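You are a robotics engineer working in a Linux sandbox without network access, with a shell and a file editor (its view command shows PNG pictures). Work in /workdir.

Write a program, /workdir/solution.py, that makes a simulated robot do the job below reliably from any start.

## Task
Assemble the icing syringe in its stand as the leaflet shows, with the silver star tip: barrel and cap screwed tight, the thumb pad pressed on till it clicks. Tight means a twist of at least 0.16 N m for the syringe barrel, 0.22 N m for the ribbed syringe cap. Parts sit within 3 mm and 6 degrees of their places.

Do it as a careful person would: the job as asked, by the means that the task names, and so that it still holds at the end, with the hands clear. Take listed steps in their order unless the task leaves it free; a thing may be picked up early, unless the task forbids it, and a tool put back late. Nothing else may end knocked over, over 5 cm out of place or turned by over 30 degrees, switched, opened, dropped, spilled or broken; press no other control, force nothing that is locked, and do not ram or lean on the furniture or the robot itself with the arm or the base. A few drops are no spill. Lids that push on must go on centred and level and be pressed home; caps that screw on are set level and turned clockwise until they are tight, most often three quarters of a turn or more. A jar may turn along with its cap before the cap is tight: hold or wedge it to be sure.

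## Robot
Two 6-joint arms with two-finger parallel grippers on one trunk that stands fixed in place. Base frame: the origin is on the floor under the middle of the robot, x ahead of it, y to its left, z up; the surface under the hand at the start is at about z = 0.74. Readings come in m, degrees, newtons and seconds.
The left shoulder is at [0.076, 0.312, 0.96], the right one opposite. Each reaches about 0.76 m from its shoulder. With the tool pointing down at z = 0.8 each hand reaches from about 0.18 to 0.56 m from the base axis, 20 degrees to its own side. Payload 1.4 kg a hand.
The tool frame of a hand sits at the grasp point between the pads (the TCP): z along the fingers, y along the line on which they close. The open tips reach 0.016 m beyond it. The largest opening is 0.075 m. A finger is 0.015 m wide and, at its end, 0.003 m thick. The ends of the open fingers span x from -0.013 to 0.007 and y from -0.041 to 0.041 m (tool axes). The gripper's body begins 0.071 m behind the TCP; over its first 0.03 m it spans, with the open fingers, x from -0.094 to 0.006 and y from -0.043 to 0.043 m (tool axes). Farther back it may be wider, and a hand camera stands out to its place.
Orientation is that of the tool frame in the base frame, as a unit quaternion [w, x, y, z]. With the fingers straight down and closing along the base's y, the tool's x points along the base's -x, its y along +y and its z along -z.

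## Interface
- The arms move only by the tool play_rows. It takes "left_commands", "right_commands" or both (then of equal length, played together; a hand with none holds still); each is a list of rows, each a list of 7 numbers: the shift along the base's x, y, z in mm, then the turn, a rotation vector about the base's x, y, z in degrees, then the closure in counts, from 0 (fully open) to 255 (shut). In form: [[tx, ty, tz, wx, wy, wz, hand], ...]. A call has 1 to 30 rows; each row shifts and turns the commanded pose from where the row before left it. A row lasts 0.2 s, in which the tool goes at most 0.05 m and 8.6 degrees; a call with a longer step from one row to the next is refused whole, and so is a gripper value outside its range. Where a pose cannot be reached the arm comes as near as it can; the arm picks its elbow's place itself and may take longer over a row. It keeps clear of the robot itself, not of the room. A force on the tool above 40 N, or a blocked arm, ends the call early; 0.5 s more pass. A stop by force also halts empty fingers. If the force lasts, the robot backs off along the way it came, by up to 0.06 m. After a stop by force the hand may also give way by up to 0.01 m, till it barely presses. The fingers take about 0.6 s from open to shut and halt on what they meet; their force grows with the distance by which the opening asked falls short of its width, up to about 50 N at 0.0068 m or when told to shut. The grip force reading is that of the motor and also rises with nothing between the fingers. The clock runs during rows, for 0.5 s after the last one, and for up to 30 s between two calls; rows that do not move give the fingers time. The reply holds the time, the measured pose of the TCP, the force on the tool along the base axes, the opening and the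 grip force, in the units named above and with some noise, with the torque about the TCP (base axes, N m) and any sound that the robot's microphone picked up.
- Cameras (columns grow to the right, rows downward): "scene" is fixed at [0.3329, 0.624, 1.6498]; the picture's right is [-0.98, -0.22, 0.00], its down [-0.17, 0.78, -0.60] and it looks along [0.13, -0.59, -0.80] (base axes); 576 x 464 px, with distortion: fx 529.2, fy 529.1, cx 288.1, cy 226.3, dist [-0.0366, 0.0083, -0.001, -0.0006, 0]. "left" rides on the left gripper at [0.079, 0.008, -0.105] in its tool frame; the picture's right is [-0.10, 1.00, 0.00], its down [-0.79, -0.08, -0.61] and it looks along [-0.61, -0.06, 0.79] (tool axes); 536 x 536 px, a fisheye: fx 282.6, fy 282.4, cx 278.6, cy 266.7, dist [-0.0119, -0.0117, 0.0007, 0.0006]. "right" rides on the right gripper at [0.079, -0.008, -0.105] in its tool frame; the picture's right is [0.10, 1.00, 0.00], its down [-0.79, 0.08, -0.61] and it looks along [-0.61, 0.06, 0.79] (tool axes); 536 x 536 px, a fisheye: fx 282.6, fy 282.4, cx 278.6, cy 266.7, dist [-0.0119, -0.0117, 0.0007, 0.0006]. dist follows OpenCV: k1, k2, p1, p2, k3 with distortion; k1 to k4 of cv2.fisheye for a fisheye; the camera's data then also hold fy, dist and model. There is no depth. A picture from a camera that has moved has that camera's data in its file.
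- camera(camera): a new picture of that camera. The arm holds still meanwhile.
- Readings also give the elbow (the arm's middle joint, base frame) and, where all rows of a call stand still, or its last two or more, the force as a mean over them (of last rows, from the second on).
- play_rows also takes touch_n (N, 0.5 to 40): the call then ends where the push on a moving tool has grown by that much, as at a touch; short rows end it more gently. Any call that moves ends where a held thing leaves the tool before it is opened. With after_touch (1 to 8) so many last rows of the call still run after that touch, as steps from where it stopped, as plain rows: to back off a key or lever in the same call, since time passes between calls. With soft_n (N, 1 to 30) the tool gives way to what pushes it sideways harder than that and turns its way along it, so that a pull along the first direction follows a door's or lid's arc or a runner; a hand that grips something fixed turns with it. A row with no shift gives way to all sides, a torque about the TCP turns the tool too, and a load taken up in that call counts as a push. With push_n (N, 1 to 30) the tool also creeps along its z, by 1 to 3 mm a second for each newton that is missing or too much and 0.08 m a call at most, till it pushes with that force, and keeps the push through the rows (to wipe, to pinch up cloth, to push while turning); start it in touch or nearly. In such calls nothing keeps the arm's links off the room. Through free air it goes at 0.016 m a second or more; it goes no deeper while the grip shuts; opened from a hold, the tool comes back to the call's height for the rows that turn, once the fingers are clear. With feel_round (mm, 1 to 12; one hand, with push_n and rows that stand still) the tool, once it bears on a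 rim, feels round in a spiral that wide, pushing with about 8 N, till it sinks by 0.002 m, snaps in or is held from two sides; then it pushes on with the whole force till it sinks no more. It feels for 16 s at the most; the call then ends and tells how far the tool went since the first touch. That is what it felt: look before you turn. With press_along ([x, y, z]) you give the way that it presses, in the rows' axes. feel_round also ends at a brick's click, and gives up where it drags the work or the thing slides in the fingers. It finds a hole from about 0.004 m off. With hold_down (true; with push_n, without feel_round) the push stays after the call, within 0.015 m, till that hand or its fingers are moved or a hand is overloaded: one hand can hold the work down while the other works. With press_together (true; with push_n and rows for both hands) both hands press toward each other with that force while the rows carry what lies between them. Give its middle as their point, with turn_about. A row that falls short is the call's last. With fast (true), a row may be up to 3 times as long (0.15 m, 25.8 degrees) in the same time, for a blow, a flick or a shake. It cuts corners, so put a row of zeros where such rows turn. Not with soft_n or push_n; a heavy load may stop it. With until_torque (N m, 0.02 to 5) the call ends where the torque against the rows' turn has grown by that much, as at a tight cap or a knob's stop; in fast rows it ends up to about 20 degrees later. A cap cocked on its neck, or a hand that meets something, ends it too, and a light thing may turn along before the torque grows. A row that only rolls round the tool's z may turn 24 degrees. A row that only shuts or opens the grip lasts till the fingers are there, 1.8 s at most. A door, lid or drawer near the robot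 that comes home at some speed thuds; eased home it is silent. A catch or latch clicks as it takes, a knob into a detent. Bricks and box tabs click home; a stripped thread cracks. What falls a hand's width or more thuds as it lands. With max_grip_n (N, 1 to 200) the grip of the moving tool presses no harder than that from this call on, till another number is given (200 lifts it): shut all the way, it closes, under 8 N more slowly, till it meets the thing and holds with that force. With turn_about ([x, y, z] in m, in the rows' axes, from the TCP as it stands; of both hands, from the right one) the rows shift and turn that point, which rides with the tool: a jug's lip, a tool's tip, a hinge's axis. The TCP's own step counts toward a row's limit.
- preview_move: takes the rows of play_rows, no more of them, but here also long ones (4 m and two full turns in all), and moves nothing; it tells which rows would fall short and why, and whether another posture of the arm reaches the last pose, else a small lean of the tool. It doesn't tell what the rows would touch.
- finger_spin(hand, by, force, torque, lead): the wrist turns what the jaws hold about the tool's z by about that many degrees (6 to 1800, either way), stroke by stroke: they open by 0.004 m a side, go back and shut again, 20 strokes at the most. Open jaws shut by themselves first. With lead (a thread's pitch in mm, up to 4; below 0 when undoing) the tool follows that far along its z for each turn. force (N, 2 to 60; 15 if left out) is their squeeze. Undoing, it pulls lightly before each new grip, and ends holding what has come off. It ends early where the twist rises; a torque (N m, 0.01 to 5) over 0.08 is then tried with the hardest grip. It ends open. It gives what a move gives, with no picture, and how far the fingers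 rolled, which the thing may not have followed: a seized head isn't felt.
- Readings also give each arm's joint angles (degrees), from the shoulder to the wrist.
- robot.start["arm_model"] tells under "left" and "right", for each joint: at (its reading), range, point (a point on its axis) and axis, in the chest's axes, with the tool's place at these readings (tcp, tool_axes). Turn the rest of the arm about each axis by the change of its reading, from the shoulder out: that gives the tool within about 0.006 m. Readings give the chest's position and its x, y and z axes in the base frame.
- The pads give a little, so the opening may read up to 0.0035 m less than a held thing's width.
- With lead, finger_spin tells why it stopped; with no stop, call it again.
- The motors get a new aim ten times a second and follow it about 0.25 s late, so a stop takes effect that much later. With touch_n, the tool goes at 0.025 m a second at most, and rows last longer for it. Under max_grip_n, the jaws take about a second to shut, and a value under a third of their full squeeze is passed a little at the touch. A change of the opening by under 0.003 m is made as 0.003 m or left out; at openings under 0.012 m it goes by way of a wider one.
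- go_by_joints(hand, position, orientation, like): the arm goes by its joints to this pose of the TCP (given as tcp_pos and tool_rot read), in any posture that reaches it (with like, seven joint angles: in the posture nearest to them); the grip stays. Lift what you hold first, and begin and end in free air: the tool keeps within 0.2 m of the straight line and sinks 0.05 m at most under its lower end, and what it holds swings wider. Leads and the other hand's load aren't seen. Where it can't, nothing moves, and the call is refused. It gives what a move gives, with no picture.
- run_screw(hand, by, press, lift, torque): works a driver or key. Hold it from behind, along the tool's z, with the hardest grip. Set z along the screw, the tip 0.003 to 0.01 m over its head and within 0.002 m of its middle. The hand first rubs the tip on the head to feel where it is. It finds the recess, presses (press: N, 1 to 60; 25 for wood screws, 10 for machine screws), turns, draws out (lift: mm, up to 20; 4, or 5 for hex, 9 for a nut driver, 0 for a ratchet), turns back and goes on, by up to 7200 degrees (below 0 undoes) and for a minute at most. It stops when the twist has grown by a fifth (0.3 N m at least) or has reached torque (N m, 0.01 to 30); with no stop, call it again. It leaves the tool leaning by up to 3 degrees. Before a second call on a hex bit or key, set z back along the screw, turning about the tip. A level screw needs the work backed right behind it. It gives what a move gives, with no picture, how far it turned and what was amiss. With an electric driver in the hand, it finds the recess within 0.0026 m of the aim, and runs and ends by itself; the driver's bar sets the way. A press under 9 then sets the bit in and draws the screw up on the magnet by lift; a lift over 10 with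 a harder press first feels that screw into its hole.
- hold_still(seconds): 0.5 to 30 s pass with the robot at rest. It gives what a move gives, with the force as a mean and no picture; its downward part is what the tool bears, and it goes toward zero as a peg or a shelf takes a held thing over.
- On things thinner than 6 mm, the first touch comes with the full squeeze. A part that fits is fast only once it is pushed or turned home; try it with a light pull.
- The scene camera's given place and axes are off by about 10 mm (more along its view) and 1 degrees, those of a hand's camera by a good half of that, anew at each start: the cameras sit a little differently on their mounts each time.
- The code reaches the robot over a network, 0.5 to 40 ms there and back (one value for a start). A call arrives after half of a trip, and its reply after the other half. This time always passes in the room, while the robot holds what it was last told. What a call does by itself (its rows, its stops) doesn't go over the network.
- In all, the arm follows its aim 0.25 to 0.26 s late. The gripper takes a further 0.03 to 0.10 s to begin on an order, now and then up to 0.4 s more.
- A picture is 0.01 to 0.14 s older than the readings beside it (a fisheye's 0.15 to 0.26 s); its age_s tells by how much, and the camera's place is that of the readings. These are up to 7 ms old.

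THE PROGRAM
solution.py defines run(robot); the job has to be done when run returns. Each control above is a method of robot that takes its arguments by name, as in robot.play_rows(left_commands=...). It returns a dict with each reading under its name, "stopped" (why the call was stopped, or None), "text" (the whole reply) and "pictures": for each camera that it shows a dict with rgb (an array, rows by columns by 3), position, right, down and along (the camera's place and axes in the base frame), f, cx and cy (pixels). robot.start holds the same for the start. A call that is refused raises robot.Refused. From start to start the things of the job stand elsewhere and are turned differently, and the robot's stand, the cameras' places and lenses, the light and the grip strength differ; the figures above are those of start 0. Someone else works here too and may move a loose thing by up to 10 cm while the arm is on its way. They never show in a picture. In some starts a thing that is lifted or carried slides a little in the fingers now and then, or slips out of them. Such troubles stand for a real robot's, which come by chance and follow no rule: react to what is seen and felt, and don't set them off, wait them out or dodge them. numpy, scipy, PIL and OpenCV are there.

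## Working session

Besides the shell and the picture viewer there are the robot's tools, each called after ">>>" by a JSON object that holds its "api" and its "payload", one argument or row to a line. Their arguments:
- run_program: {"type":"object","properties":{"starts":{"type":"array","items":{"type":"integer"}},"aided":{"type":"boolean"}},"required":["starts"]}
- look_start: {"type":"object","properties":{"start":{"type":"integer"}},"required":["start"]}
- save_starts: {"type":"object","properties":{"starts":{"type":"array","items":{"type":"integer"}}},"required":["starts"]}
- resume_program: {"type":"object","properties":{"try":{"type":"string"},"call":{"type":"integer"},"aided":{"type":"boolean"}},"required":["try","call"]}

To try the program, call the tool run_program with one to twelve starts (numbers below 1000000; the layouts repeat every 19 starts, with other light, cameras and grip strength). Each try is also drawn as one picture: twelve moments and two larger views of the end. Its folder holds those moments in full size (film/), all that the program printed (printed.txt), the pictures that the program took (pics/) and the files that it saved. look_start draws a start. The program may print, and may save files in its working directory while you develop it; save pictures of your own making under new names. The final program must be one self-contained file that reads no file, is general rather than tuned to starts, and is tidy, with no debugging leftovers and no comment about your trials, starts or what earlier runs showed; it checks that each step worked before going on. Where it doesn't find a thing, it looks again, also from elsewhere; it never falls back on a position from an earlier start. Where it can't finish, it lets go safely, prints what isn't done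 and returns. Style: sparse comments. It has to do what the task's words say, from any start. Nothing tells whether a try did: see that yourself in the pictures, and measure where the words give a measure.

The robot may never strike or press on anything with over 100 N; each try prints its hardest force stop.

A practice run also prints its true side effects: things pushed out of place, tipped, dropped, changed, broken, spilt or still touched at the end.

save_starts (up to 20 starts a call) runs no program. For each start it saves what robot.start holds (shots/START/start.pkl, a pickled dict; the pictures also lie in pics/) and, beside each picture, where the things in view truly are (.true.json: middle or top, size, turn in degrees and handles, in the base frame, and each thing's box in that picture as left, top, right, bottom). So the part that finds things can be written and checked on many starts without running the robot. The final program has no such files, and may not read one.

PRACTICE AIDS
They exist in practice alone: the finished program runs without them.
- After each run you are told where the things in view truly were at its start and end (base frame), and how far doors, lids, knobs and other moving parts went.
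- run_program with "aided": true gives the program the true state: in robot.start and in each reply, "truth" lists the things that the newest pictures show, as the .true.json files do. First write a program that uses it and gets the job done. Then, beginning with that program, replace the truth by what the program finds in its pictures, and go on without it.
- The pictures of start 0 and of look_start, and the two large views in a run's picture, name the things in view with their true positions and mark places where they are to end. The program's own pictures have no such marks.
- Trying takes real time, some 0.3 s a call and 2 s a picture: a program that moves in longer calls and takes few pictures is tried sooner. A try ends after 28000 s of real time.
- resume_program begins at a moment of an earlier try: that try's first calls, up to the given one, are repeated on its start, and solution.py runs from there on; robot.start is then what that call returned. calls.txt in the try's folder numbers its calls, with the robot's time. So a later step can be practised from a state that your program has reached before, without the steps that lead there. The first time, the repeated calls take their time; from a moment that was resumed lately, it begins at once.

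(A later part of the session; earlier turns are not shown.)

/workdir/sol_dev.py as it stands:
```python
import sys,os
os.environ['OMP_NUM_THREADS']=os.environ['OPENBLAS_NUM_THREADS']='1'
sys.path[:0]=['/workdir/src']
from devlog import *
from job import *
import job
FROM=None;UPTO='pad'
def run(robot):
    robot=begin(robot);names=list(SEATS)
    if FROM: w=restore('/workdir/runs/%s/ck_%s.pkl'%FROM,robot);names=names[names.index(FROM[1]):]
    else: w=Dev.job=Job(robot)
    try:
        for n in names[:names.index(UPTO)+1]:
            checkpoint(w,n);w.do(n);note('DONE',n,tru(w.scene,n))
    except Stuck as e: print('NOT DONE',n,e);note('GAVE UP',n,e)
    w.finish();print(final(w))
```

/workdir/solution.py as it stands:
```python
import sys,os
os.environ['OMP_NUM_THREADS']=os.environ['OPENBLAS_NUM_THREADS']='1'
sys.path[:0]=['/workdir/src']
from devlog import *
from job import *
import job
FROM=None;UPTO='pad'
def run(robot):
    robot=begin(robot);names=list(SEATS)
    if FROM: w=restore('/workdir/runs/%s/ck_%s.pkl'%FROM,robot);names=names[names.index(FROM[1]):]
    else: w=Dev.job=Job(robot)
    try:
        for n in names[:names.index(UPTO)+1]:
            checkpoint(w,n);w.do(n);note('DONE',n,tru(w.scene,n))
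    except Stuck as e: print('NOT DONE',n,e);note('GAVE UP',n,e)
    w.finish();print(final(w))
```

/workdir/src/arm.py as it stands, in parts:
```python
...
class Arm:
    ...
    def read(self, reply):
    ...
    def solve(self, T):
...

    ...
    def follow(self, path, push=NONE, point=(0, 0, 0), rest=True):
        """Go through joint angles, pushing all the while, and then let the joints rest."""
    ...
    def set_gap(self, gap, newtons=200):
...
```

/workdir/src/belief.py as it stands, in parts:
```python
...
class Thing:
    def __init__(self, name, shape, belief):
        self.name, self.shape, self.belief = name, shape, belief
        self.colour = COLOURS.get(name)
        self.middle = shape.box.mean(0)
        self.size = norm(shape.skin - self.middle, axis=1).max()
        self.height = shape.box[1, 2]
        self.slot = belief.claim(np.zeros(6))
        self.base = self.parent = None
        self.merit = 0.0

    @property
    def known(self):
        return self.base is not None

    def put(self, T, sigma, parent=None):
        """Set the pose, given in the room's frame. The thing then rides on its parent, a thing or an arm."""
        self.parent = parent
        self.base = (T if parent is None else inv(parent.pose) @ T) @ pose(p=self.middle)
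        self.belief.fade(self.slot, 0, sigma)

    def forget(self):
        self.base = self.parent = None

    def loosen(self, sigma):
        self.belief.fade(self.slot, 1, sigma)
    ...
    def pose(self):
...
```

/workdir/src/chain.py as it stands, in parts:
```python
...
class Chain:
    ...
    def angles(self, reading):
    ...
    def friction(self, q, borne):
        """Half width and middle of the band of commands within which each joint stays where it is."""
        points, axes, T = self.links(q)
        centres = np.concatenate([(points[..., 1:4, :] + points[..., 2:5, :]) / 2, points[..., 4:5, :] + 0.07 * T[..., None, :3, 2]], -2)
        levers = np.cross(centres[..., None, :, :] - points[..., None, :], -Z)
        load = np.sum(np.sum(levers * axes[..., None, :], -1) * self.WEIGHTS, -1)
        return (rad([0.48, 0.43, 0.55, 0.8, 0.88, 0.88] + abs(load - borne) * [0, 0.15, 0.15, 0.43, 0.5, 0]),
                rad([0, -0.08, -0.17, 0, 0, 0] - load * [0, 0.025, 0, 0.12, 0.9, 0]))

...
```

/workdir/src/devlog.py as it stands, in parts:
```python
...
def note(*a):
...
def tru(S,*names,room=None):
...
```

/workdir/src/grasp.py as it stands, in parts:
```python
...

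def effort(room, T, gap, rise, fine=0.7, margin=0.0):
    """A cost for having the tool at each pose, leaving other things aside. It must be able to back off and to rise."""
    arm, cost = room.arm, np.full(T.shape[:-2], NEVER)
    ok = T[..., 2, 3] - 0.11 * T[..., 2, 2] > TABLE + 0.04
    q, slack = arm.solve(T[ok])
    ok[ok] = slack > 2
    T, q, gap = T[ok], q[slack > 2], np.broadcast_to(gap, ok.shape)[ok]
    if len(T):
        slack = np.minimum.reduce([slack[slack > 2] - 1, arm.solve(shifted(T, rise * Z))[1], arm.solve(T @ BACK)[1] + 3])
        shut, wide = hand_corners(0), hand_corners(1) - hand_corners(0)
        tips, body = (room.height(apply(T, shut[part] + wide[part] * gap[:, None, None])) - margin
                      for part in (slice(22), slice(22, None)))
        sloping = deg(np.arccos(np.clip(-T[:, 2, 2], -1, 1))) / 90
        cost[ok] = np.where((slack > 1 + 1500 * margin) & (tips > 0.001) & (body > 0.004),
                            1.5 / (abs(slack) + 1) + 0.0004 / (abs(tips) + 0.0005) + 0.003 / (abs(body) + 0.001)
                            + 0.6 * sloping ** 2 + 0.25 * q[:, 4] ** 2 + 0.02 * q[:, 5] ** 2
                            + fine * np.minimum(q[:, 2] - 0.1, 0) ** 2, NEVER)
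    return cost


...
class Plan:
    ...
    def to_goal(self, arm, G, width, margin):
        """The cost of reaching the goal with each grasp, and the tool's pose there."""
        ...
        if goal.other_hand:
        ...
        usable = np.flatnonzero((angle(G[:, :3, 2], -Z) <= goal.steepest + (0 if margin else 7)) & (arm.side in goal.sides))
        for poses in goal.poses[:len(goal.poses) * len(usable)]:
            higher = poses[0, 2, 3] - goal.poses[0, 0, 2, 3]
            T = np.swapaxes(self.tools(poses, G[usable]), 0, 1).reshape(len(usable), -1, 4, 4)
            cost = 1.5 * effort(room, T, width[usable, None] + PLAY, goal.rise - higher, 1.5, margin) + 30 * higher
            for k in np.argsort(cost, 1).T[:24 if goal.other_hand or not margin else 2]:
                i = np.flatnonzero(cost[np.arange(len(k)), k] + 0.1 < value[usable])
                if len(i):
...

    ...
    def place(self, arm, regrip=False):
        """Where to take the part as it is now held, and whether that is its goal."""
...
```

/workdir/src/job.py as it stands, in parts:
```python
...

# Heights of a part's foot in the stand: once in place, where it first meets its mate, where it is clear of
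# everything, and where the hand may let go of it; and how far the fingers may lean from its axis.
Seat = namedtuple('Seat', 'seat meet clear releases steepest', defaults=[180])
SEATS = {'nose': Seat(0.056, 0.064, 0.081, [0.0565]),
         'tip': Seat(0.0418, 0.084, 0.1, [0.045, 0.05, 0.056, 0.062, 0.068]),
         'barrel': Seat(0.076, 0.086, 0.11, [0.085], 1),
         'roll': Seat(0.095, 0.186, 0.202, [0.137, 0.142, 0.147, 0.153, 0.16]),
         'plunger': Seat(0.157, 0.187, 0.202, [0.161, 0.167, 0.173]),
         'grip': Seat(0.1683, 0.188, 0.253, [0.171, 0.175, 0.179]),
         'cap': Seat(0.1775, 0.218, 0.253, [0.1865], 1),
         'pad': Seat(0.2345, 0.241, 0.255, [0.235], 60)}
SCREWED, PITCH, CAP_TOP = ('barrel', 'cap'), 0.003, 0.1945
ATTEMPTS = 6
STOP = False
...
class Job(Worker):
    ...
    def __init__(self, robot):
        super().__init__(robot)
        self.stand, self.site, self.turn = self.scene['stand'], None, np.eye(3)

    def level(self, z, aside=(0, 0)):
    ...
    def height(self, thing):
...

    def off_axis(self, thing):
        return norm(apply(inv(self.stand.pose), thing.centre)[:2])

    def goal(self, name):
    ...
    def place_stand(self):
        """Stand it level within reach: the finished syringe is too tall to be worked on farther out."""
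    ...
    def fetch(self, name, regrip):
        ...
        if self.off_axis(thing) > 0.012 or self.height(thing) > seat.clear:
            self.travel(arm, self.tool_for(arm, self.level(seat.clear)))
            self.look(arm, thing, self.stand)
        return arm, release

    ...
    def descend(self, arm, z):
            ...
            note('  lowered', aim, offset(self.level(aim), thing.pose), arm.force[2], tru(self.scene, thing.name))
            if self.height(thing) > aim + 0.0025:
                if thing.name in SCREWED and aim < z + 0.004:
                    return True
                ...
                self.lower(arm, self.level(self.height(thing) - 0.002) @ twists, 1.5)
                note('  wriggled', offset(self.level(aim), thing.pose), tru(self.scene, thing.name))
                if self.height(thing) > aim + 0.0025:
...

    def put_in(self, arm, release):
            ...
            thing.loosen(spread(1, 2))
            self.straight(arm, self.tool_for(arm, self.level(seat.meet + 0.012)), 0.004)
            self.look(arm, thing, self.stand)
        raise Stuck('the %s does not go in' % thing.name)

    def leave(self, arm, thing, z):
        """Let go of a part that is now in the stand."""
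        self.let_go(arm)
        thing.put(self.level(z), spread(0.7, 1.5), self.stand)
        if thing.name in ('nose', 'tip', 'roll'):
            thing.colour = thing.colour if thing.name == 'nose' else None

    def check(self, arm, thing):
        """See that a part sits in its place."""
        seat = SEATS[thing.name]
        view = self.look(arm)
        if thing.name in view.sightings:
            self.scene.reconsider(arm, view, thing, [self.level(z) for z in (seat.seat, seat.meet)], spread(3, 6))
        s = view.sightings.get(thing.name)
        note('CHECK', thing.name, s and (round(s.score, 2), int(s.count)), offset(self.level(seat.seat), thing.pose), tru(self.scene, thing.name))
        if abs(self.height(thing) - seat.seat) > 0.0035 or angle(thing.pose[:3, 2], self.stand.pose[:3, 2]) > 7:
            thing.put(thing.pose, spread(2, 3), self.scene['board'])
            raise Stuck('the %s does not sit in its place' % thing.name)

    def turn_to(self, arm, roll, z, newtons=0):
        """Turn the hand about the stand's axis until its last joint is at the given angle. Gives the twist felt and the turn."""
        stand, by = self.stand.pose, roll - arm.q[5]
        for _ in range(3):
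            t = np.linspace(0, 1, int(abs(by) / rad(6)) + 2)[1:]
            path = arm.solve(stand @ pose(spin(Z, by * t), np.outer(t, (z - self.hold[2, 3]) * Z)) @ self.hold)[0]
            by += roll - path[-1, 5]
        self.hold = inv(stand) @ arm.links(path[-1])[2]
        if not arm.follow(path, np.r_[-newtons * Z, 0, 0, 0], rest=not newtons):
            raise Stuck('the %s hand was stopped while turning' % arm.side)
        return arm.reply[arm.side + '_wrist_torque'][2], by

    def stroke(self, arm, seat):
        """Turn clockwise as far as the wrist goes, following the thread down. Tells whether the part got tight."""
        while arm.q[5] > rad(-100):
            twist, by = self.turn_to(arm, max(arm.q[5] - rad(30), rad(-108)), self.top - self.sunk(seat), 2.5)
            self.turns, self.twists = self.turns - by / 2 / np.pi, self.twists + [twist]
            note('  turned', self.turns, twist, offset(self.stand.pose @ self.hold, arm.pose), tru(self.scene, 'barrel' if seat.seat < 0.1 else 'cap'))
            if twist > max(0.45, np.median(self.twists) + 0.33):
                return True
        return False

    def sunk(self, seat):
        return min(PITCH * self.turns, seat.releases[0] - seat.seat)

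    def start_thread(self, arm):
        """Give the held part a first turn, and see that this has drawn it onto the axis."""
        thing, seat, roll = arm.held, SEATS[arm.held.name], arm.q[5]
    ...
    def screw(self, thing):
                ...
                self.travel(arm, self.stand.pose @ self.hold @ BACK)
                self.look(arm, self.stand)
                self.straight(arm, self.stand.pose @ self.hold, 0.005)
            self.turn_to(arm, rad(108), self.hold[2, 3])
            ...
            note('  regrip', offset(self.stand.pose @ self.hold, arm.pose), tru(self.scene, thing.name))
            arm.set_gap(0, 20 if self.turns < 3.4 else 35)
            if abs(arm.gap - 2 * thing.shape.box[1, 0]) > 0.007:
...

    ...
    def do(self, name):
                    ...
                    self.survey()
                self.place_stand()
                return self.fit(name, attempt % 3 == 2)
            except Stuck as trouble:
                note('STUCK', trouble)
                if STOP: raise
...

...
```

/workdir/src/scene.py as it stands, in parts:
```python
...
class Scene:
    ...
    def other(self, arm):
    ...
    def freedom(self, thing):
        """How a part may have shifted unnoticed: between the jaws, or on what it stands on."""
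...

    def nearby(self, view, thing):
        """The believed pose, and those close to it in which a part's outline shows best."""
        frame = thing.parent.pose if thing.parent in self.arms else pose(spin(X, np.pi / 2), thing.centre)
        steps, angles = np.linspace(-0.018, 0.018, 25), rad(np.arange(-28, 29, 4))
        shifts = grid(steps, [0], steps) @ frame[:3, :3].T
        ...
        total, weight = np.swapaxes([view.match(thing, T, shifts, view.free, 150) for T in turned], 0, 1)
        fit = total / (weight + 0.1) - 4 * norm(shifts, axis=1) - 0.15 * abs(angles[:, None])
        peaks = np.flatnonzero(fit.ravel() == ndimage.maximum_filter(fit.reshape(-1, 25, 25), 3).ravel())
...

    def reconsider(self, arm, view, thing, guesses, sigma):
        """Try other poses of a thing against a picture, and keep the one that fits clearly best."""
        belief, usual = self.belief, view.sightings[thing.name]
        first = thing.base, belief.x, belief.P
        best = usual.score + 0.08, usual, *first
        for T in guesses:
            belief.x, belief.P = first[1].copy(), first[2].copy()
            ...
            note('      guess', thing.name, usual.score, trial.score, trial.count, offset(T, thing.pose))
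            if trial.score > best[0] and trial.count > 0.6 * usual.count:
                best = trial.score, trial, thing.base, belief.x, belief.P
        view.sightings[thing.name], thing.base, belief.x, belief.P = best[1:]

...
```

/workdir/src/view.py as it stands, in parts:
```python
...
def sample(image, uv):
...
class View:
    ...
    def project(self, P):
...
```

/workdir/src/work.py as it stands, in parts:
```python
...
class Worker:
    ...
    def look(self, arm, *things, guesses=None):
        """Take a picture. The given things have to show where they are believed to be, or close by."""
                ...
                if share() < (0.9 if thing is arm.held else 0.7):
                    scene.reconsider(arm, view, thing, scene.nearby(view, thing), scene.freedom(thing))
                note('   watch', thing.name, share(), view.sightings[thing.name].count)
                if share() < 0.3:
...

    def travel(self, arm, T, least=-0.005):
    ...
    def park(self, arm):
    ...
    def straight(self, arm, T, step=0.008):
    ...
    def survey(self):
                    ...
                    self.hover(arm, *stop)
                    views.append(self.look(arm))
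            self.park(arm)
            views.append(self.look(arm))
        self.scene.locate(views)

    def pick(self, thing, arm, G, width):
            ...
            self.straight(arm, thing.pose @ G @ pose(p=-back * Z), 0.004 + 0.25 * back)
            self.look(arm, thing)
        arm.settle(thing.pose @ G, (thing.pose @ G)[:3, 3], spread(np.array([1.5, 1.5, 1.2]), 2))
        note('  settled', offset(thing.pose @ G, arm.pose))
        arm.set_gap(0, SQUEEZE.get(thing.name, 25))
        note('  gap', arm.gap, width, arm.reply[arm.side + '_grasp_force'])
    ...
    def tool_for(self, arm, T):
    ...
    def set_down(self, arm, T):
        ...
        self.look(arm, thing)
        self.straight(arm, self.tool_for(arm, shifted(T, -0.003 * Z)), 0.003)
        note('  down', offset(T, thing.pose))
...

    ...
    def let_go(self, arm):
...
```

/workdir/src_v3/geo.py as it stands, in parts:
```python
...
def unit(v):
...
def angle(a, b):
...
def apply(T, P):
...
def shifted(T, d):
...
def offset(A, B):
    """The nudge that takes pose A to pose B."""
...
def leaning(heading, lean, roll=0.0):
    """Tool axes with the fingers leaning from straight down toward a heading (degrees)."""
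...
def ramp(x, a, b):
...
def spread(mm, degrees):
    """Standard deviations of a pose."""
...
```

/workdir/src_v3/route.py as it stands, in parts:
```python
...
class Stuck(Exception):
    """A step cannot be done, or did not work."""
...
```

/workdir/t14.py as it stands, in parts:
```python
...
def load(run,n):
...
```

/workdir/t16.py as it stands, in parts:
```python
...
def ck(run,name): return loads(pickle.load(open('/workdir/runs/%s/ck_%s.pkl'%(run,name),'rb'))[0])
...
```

View /workdir/v/a.png

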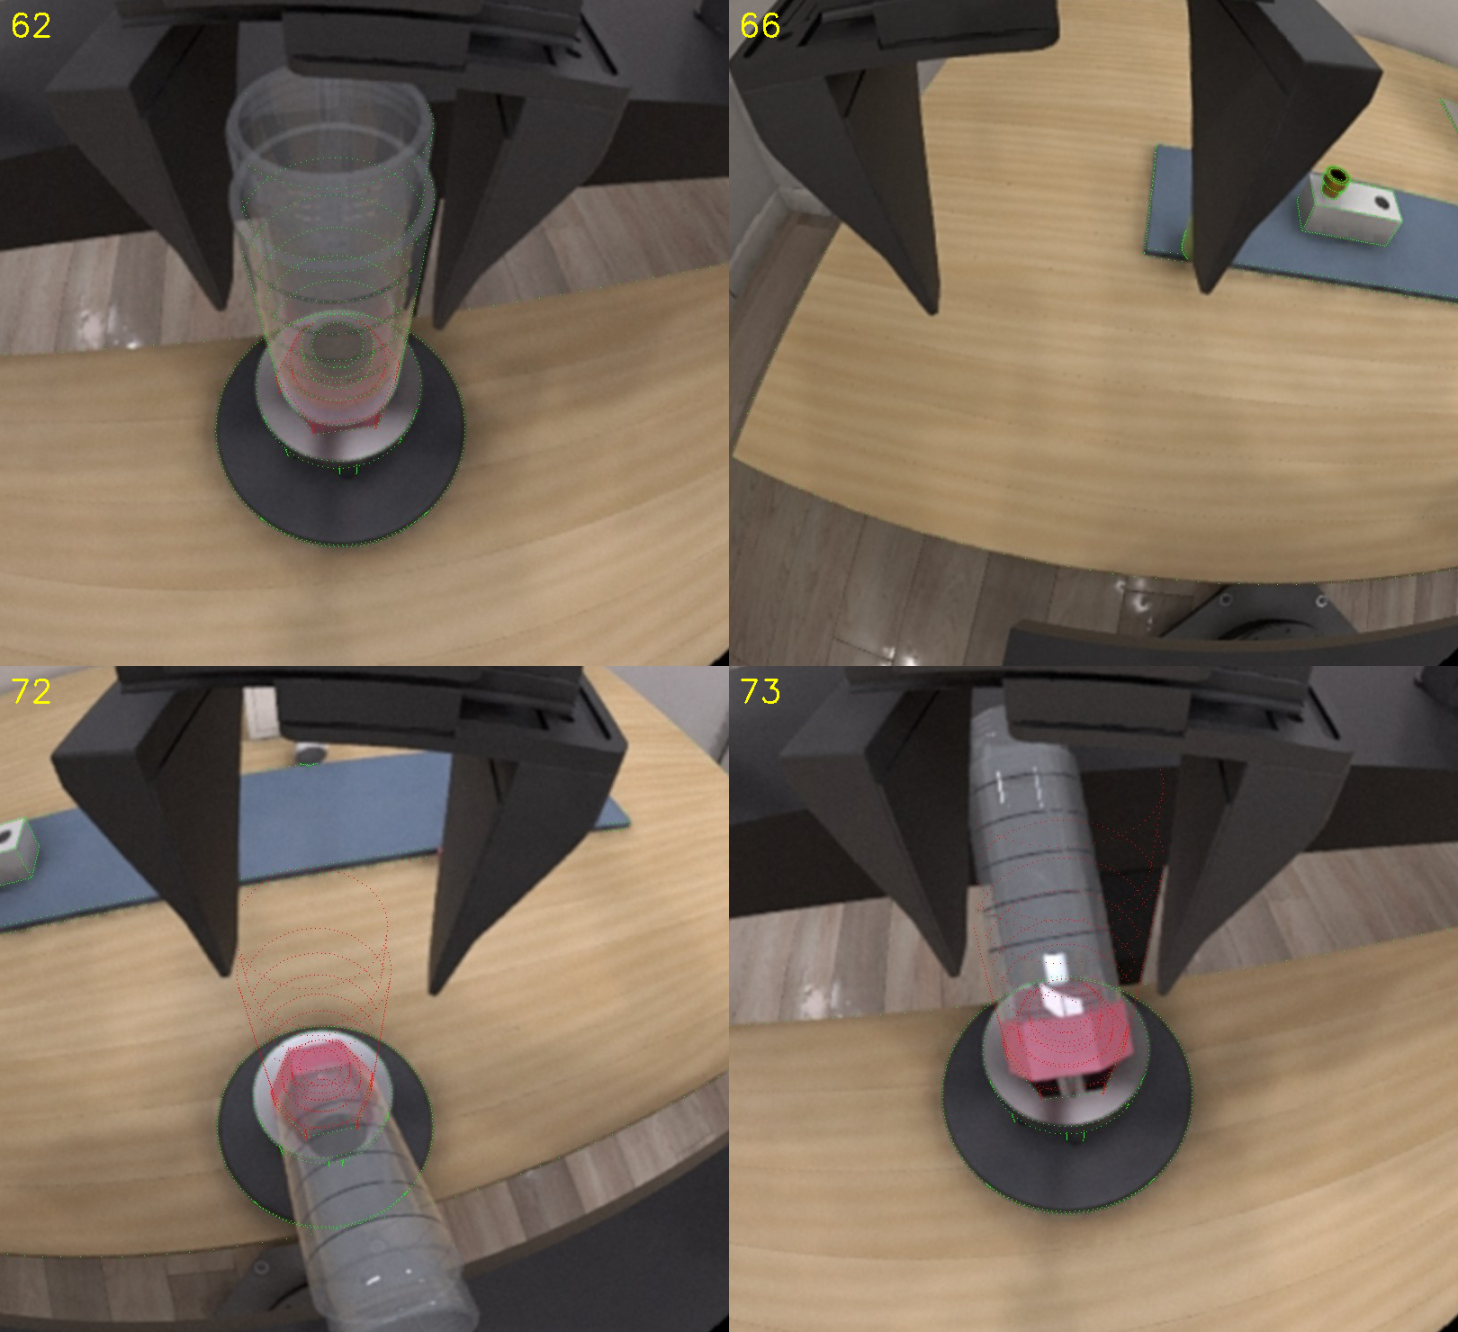

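```bash
cd /workdir && cat > ed.py <<'E'
def sub(f,a,b):
    f='/workdir/src/'+f+'.py';s=open(f).read();assert s.count(a)==1,(f,a,s.count(a));open(f,'w').write(s.replace(a,b))
def between(f,a,b,new):
    f='/workdir/src/'+f+'.py';s=open(f).read();assert s.count(a)==1,(f,a,s.count(a));i=s.index(a);j=s.index(b,i) if b else len(s);open(f,'w').write(s[:i]+new+s[j:])
E
python - <<'E'
from ed import *
# --- tipping at the top of the reach
sub('grasp','''def effort(room, T, gap, rise, fine=0.7, margin=0.0):''','''def tipped(arm, T, degrees):
    """Tool poses with the fingers leaning farther away from the shoulder, which lets the hand go higher."""
    out = unit((T[..., :3, 3] - arm.chain.base) * [1, 1, 0])
    return pose(rot(np.cross(out, Z) * rad(degrees)) @ T[..., :3, :3], T[..., :3, 3])


def effort(room, T, gap, rise, fine=0.7, margin=0.0):''')
sub('grasp',"""        slack = np.minimum.reduce([slack[slack > 2] - 1, arm.solve(shifted(T, rise * Z))[1], arm.solve(T @ BACK)[1] + 3])
""","""        raised = [shifted(T, min(rise, 0.045) * Z), shifted(T, rise * Z), tipped(arm, shifted(T, rise * Z), 8), T @ BACK]
        low, high, leant, back = arm.solve(np.array(raised))[1]
        slack = np.minimum.reduce([slack[slack > 2] - 1, low, np.maximum(high, leant - 2), back + 3])
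""")
sub('job',"""            self.travel(arm, self.tool_for(arm, self.level(seat.clear)))
""","""            T = self.tool_for(arm, self.level(seat.clear))
            self.travel(arm, T if arm.solve(T)[1] > 4 else max(T, tipped(arm, T, 8), key=lambda T: arm.solve(T)[1]))
""")
# --- end-on grasps hide the goal
sub('grasp',"""        for poses in goal.poses[:len(goal.poses) * len(usable)]:
""","""        blind = 3 * ramp(angle(apply(G, arm.mount[None, :3, 3])[:, 0] - self.thing.middle, Z), 24, 18)
        blind += 3 * ramp(angle(apply(G, arm.mount[None, :3, 3])[:, 0] - self.thing.middle, -Z), 24, 18)
        for poses in goal.poses[:len(goal.poses) * len(usable)]:
""")
sub('grasp',"""goal.rise - higher, 1.5, margin) + 30 * higher
""","""goal.rise - higher, 1.5, margin) + 30 * higher
            cost += blind[usable, None]
""")
sub('grasp',"""        blind = 3 * ramp(angle(apply(G, arm.mount[None, :3, 3])[:, 0] - self.thing.middle, Z), 24, 18)
        blind += 3 * ramp(angle(apply(G, arm.mount[None, :3, 3])[:, 0] - self.thing.middle, -Z), 24, 18)
""","""        end_on = abs(unit((G @ arm.mount)[:, :3, 3] - self.thing.middle)[:, 2])
        blind = ramp(end_on, 0.91, 0.95) * (3 if margin else 1)
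""")
# --- cautious re-estimates
sub('scene',"def reconsider(self, arm, view, thing, guesses, sigma):","def reconsider(self, arm, view, thing, guesses, sigma, inertia=0):")
sub('scene','''"""Try other poses of a thing against a picture, and keep the one that fits clearly best."""''','''"""Try other poses of a thing against a picture, and keep the one that fits clearly best.
        With inertia, a pose has to fit the better the farther off it is."""''')
sub('scene',"""        best = usual.score + 0.08, usual, *first
""","""        best, ends = (usual.score + 0.08, usual, *first), np.outer([0, thing.height], Z)
        were = apply(thing.pose, ends)
""")
sub('scene',"""            if trial.score > best[0] and trial.count > 0.6 * usual.count:
                best = trial.score, trial, thing.base, belief.x, belief.P
""","""            merit = trial.score - inertia * min(norm(apply(thing.pose, ends) - were, axis=1).mean(), 0.015)
            if merit > best[0] and trial.count > 0.6 * usual.count:
                best = merit, trial, thing.base, belief.x, belief.P
""")
sub('scene',"def nearby(self, view, thing):","def nearby(self, view, thing, most=28):")
sub('scene',"rad(np.arange(-28, 29, 4))","rad(np.arange(-most, most + 1, 4))")
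sub('scene',"- 0.15 * abs(angles[:, None])","- 4 / most * abs(angles[:, None])")
sub('work',"""                    scene.reconsider(arm, view, thing, scene.nearby(view, thing), scene.freedom(thing))
""","""                    scene.reconsider(arm, view, thing, scene.nearby(view, thing), scene.freedom(thing), 10)
                if share() < 0.5 and thing is arm.held:
                    scene.reconsider(arm, view, thing, scene.nearby(view, thing, 100), scene.freedom(thing), 10)
""")
# --- insertion watched
sub('job',"""                note('  wriggled',""","""                self.look(arm, thing)
                note('  wriggled',""")
sub('job',"""                if self.height(thing) > aim + 0.0025:
                    return False""","""                if self.height(thing) > aim + 0.0025 or self.tilt(thing) > 10:
                    return False""")
sub('job',"""                self.look(arm)
                if self.height(thing) < release + 0.0045:
                    return
""","""                self.look(arm, thing)
                if self.height(thing) < release + 0.0045 and self.tilt(thing) < 10:
                    return
""")
sub('job',"""            self.straight(arm, self.tool_for(arm, self.level(seat.meet + 0.012)), 0.004)
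            self.look(arm, thing, self.stand)
""","""            self.straight(arm, shifted(arm.pose, max(seat.meet + 0.012 - self.height(thing), 0.008) * Z), 0.004)
            self.look(arm, thing, self.stand)
            if self.tilt(thing) > 12:
                break
""")
sub('job',"""    def off_axis(self""","""    def tilt(self, thing):
        return angle(thing.pose[:3, 2], self.stand.pose[:3, 2])

    def off_axis(self""")
# --- presence
between('job',"# Heights of a part's","SCREWED, PITCH","""# Heights of a part's foot in the stand: once in place, where it first meets its mate, where it is clear of
# everything, and where the hand may let go of it. Then the share of its edges that shows once it is in place,
# and how far the fingers may lean from its axis.
Seat = namedtuple('Seat', 'seat meet clear releases shows steepest', defaults=[0.4, 180])
SEATS = {'nose': Seat(0.056, 0.064, 0.081, [0.0565]),
         'tip': Seat(0.0418, 0.084, 0.1, [0.045, 0.05, 0.056, 0.062, 0.068], 0.55),
         'barrel': Seat(0.076, 0.086, 0.11, [0.085], 0.25, 1),
         'roll': Seat(0.095, 0.186, 0.202, [0.137, 0.142, 0.147, 0.153, 0.16]),
         'plunger': Seat(0.157, 0.187, 0.202, [0.161, 0.167, 0.173], 0.33),
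         'grip': Seat(0.1683, 0.188, 0.253, [0.171, 0.175, 0.179]),
         'cap': Seat(0.1775, 0.218, 0.253, [0.1865], 0.4, 1),
         'pad': Seat(0.2345, 0.241, 0.255, [0.235], 0.4, 60)}
""")
between('job',"    def leave(self","    def turn_to(self",'''    def leave(self, arm, thing, z):
        """Let go of a part that is now in the stand."""
        self.let_go(arm)
        thing.put(self.level(z), spread(0.7, 1.5), self.stand)

    def shows(self, arm, thing):
        """Whether a picture shows the part in the stand, at whatever height."""
        seat, view = SEATS[thing.name], self.look(arm, self.stand)
        if thing.name not in view.sightings:
            return False
        self.scene.reconsider(arm, view, thing, [self.level(z) for z in (seat.seat, seat.releases[0], seat.meet)], spread(3, 6), 5)
        sighting, uv = view.sightings[thing.name], view.project(apply(thing.pose, thing.shape.skin[:600]))
        green = np.average(sample(view.cue('green'), uv), weights=sample(view.free, uv) + 1e-6)
        note('CHECK', thing.name, sighting.score, sighting.count, green, offset(self.level(seat.seat), thing.pose), tru(self.scene, thing.name))
        return sighting.count > 25 and sighting.score > seat.shows and (thing.name != 'roll' or green > 0.08)

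    def shows_from_elsewhere(self, thing):
        for arm in self.scene.arms[::-1]:
            target = apply(self.level(SEATS[thing.name].seat), thing.height * Z)
            heading = target - arm.chain.base
            R = leaning(deg(np.arctan2(heading[1], heading[0])), 25)
            with suppress(Stuck):
                self.park(self.scene.other(arm))
                self.travel(arm, pose(R, target - R @ [0, 0, 0.06]), 0.01)
                if self.shows(arm, thing):
                    return True
        return False

    def check(self, arm, thing):
        """See that a part sits in its place."""
        if not self.shows(arm, thing) and not self.shows_from_elsewhere(thing):
            thing.forget()
            raise Stuck('the %s is not in the stand' % thing.name)
        if abs(self.height(thing) - SEATS[thing.name].seat) > 0.004 or self.tilt(thing) > 7:
            thing.put(thing.pose, spread(2, 3), self.scene['board'])
            raise Stuck('the %s does not sit in its place' % thing.name)

''')
sub('belief',"        self.colour = COLOURS.get(name)\n","")
sub('belief','''    @property
    def known(self):''','''    @property
    def colour(self):
        """The colour to look for; that of the roll is washed out by the barrel."""
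        return None if self.name == 'roll' and getattr(self.parent, 'name', '') == 'stand' else COLOURS.get(self.name)

    @property
    def known(self):''')
# --- tightening
between('job',"    def stroke(self","    def sunk(self",'''    def stroke(self, arm, seat):
        """Turn clockwise as far as the wrist goes, following the thread down. Tells whether the part got tight."""
        felt = [0]
        while arm.q[5] > rad(-100):
            step = rad(9 if self.turns > 2.85 or felt[-1] > 0.06 else 30)
            twist, by = self.turn_to(arm, max(arm.q[5] - step, rad(-108)), self.top - self.sunk(seat), 2.5)
            self.turns, self.twists = self.turns - by / 2 / np.pi, self.twists + [twist]
            felt.append(twist - min(np.median(self.twists), 0.15))
            note('  turned', self.turns, twist, offset(self.stand.pose @ self.hold, arm.pose), tru(self.scene, 'barrel' if seat.seat < 0.1 else 'cap'))
            slips = len(felt) > 3 and felt[-3] > 0.12 and felt[-1] < felt[-3] + 0.03
            if felt[-1] > 0.34 or slips or norm(offset(self.stand.pose @ self.hold, arm.pose)[:2]) > 0.005:
                break
        return max(felt) > (0.28 if len(felt) > 3 and slips else 0.34)

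''')
sub('job',"        return max(felt) > (0.28 if len(felt) > 3 and slips else 0.34)","        return max(felt) > (0.28 if slips else 0.34)")
sub('job',"        felt = [0]\n","        felt, slips = [0], False\n")
sub('job',"arm.set_gap(0, 20 if self.turns < 3.4 else 35)","arm.set_gap(0, 20 if self.turns < 2 else 45)")
sub('job',"""            self.look(arm, self.stand)
            note('  regrip'""","""            self.look(arm, self.stand, thing)
            note('  regrip'""")
sub('job',"""                self.place_stand()
""","""                self.place_stand()
                if not self.scene[name].known:
                    self.seek_in_stand(self.scene[name])
""")
sub('job',"""    def check(self""","""    def seek_in_stand(self, thing):
        \"\"\"A part that is nowhere on the table may have dropped into its place.\"\"\"
        thing.put(self.level(SEATS[thing.name].seat), spread(0.7, 1.5), self.stand)
        if thing.name in SCREWED or not self.shows_from_elsewhere(thing):
            thing.forget()

    def check(self""")
sub('job',"""        self.stand, self.site, self.turn = self.scene['stand'], None, np.eye(3)
""","""        self.stand, self.site, self.turn, self.fitter = self.scene['stand'], None, np.eye(3), self.scene.arms[1]
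""")
E
python t18.py cap 042_start0 042_start12 | grep -v slack; python t14.py 042_start7 71:roll 72:roll; python t17.py 042_start7 roll 71; python t14.py 040_start8 32:tip 47:barrel 59:roll 24:nose;  (python t12.py 7 14 12 > /tmp/t10a.txt &  python t12.py 15 17 3 > /tmp/t10b.txt; wait); cat /tmp/t10a.txt /tmp/t10b.txt | cut -c1-260
```

```text
042_start0 centre [ 0.495 -0.173  0.759] axis [ 0.01 -0.02  1.  ] near []
right 1.6139747039107768
042_start12 centre [ 0.525 -0.393  0.759] axis [ 0.   -0.01  1.  ] near [('pad', [-0.087, -0.006, -0.009])]
right 1.8889678737222892
71:roll 0.70  0.5 1.6 1.1 1.4 3.6(0.61) 1.0 1.2 19.3(0.81) 0.6 1.3 14s
72:roll 0.81  1.1 2.9(0.76) 14.2(0.71) 2.0 4.6(0.73) 0.4 2.2(0.79) 16.2(0.58) 2.3(0.78) 0.8 14s
71  roll true [  2.   2. 231.] yaw 244 tilt 179, believed [0.1, 3.0, 229.8] tilt 0.7 sd [1.6 1.6 0.8 | 0.8 0.6 3.4]
32:tip 0.74  1.4 1.1 1.1 0.6 1.9 2.0 1.3 0.8 0.6 0.6 8s
47:barrel 0.63  0.2 0.2 0.1 0.2 0.1 0.1 0.2 0.2 0.1 0.1 11s
59:roll 0.83  0.6 0.8 1.0 0.6 1.4 0.6 0.6 0.8 0.4 0.9 13s
24:nose 0.74  0.4 0.6 1.2 0.8 0.7 0.6 0.9 0.5 0.5 0.8 10s
 7 (0.28 -0.04) |sta L1.4 b48 l40>48 |nos L1.0 b0 l16>0 |tip L1.2 b12 l11>12+11 |bar L2.8 b72 l32>72 R0.4 b0 l0>0 |rol L3.2 b108 l18>72+23 |plu R2.5 b84 l25>84 |gri R1.6 b12 l12>12+4 |cap R1.5 b0 l2>0 |pad R1.8 b24 l20>24 39s
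14 (0.28 -0.04) |sta L1.0 b36 l36>36 |nos L1.1 b0 l19>0 |tip L1.4 b12 l12>12+11 |bar L3.5 b84 l27>84 R0.4 b0 l0>0 |rol L3.5 b120 l31>60+23 |plu R0.7 b24 l24>24 |gri R1.7 b12 l12>12+4 |cap R1.6 b0 l2>0 |pad R1.8 b24 l23>24 37s
12 (0.28 -0.04) |sta R0.7 b24 l24>24 |nos R2.4 b24 l25>24 |tip L6.3 b120 l37>38 L3.0 b84 l2>84+11 |bar L2.7 b48 l42>48 L0.6 b0 l0>0 |rol L1.6 b24 l25>24+16 |plu R5.2 b132 l34>33 R1.9 b72 l27>72 |gri R1.6 b12 l12>12+4 |cap R1.6 b0 l2>0 |pad R1.7 b24 l24>24 33s
15 (0.28 -0.04) |sta L0.8 b24 l24>24 |nos L1.1 b0 l21>0 |tip L3.0 b72 l11>72+17 |bar L2.8 b48 l42>48 L0.6 b0 l0>0 |rol L2.2 b120 l30>60+16 |plu R0.9 b36 l36>36 |gri R1.6 b12 l12>12+4 |cap R2.1 b0 l2>0 |pad R1.9 b36 l33>36 37s
17 (0.28 -0.04) |sta L1.2 b36 l29>36 |nos L1.2 b0 l1>0 |tip L1.2 b12 l11>12+11 |bar L2.8 b72 l28>72 R0.4 b0 l0>0 |rol L3.2 b108 l18>72+23 |plu R0.7 b24 l24>24 |gri R1.5 b12 l13>12+4 |cap R1.7 b0 l2>0 |pad R1.6 b24 l23>24 35s
 3 (0.28 -0.04) |sta L1.0 b36 l36>36 |nos L2.5 b24 l24>24 |tip L1.2 b12 l11>12+11 |bar L5.3 b108 l18>18 L2.6 b60 l33>60 R0.4 b0 l0>0 |rol L1.5 b24 l24>24+16 |plu R5.1 b120 l48>21 L1.9 b84 l15>84 |gri R1.6 b12 l12>12+4 |cap R1.6 b0 l2>0 |pad R1.8 b36 l35>36 33s
```

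```bash
cd /workdir && cat > t20.py <<'E'
from t16 import *
import glob
R=[]
for f in glob.glob('runs/%s*/follow.pkl'%sys.argv[1]):
    with open(f,'rb') as h:
        while True:
            try: R.append(pickle.load(h))
            except EOFError: break
ch=ck('042_start0','cap').scene.arms[0].chain
for heavy in (False,True):
  D=[r for r in R if r[6] and r[7]==heavy and not np.any(r[4])]
  goal=np.array([r[1] for r in D]);way=np.array([r[3] for r in D]);q=np.array([r[8] for r in D]);miss=deg(q-goal);bend=deg(goal[:,2])+76
  print('heavy',heavy,len(D))
  for j in range(6 if not heavy else 4):
    s='J%d'%(j+1)
    for w in(-1,1):
        s+=' | way %d:'%w
        for lo,hi in((0,45),(45,60),(60,80),(80,110),(110,180)):
            m=miss[(way[:,j]==w)&(bend>=lo)&(bend<hi),j]
            s+=' %5.2f±%.2f(%d)'%(np.mean(m),np.std(m),len(m)) if len(m)>1 else '      -       '
    print(s)
E
python t20.py 042; grep -h -E "in hand|down |  left " runs/042_start*/log.txt | awk '$1 ~ /^c[2-5][0-9]$/' | cut -c1-120 | head -24
```

```text
heavy False 1045
J1 | way -1:  0.03±0.10(35) -0.00±0.09(28)  0.02±0.12(158)  0.05±0.13(207)  0.02±0.18(57) | way 1:  0.01±0.10(29) -0.01±0.09(38) -0.01±0.11(153) -0.00±0.14(149) -0.02±0.17(39)
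J2 | way -1: -0.03±0.29(6) -0.12±0.21(18) -0.11±0.21(159) -0.13±0.21(223) -0.01±0.27(30) | way 1: -0.01±0.31(62)  0.05±0.21(51)  0.07±0.21(203)  0.03±0.20(156) -0.02±0.29(75)
J3 | way -1: -0.19±0.60(65) -0.13±0.35(57) -0.19±0.29(159) -0.17±0.24(118) -0.09±0.19(34) | way 1:  0.52±0.15(3)  0.13±0.40(14)  0.21±0.36(217)  0.20±0.25(280)  0.14±0.24(68)
J4 | way -1: -0.12±0.28(23) -0.06±0.26(45) -0.03±0.31(257)  0.00±0.24(248) -0.05±0.56(77) | way 1: -0.11±0.52(45)  0.03±0.16(23)  0.02±0.27(121) -0.01±0.20(154) -0.16±0.32(28)
J5 | way -1: -0.04±0.10(31)  0.04±0.11(31) -0.07±0.23(131) -0.09±0.22(147)  0.02±0.19(33) | way 1:  0.02±0.13(31) -0.03±0.13(29)  0.04±0.26(108)  0.04±0.15(140)  0.05±0.26(46)
J6 | way -1: -0.13±0.15(28) -0.09±0.13(35) -0.11±0.18(109) -0.12±0.19(132) -0.14±0.27(41) | way 1:  0.09±0.15(34)  0.10±0.18(26)  0.09±0.18(130)  0.03±0.20(163)  0.13±0.20(37)
heavy True 29
J1 | way -1:      -             -             -         0.02±0.20(6)  0.10±0.11(2) | way 1:      -             -             -        -0.26±0.34(4) -0.02±0.07(6)
J2 | way -1:  0.06±0.17(2)  0.09±0.16(4)  0.13±0.25(5)  0.04±0.18(3)  0.25±0.05(2) | way 1:      -             -             -        -0.53±0.85(7) -0.58±0.92(6)
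J3 | way -1:  0.15±0.49(2) -0.01±0.28(4) -0.26±0.29(5)      -             -        | way 1:      -             -             -         0.59±0.12(7)  0.36±0.23(6)
J4 | way -1:      -             -             -         1.27±0.89(10)  1.34±1.01(8) | way 1:  0.36±0.25(2)  0.71±0.52(4)  1.24±0.29(5)      -             -       
c37 t82 p15    in hand [1.1 0.1 0.3 | -0.1 -0.1 0.2] gap 0.0638 up 0.01994
c40 t85 p16    in hand [1.1 0.1 0.3 | -0.2 -0.0 -0.1] gap 0.0638 up 0.04788
c55 t99 p18    down [-6.0 3.6 4.5 | 0.8 0.3 -0.3]
c59 t103 p19    left [-9.9 4.3 -0.0 | 0.3 0.2 -1.1]
c34 t88 p15    in hand [0.9 0.2 -0.2 | -0.2 -0.3 -0.4] gap 0.0618 up 0.02344
c49 t102 p17    down [-5.9 -3.7 3.2 | -0.7 0.9 -0.1]
c53 t106 p18    left [-8.8 -4.0 -0.2 | -0.2 -0.0 0.8]
c35 t88 p15    in hand [-1.9 -0.1 0.2 | -0.4 -0.7 -0.6] gap 0.0636 up 0.01546
c38 t91 p16    in hand [-2.0 -0.2 0.3 | -0.5 -0.7 -0.8] gap 0.0636 up 0.04123
c52 t104 p18    down [-6.2 7.8 2.1 | 1.3 0.6 -0.3]
c56 t108 p19    left [-9.2 7.4 -0.4 | 0.3 -0.0 -1.3]
c35 t85 p15    in hand [-0.6 0.1 0.2 | -0.5 -0.7 -0.6] gap 0.0619 up 0.009317
c38 t88 p16    in hand [-0.7 0.2 0.2 | -0.7 -0.7 -0.8] gap 0.0619 up 0.03743
c57 t106 p18    down [-4.2 -3.0 1.2 | -0.5 0.7 0.4]
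c41 t92 p15    in hand [-3.4 0.3 0.9 | -0.2 -1.9 -0.1] gap 0.0619 up 0.01402
c44 t95 p16    in hand [-3.4 0.3 0.9 | -0.2 -1.9 -0.0] gap 0.0619 up 0.04026
c33 t78 p15    in hand [0.1 0.2 -0.2 | -0.0 -1.1 0.4] gap 0.0619 up 0.01825
c36 t82 p16    in hand [0.0 0.2 -0.1 | -0.0 -1.0 0.4] gap 0.0619 up 0.04744
c52 t97 p18    down [-6.9 2.4 1.7 | 0.7 0.9 0.4]
c56 t101 p19    left [-9.1 2.0 -0.0 | 0.3 0.1 -0.5]
```

```bash
cd /workdir && python - <<'E'
from ed import *
sub('chain',"[0.48, 0.43, 0.55, 0.8,","[0.48, 0.4, 0.39, 0.8,")
sub('work',"shifted(T, -0.003 * Z)), 0.003)","shifted(T, -(0.009 if arm.heavy else 0.003) * Z)), 0.003)")
E
cp sol_dev.py solution.py; python -c "import sys;sys.path[:0]=['src'];import devlog,job"
```

```text
(no output)
```

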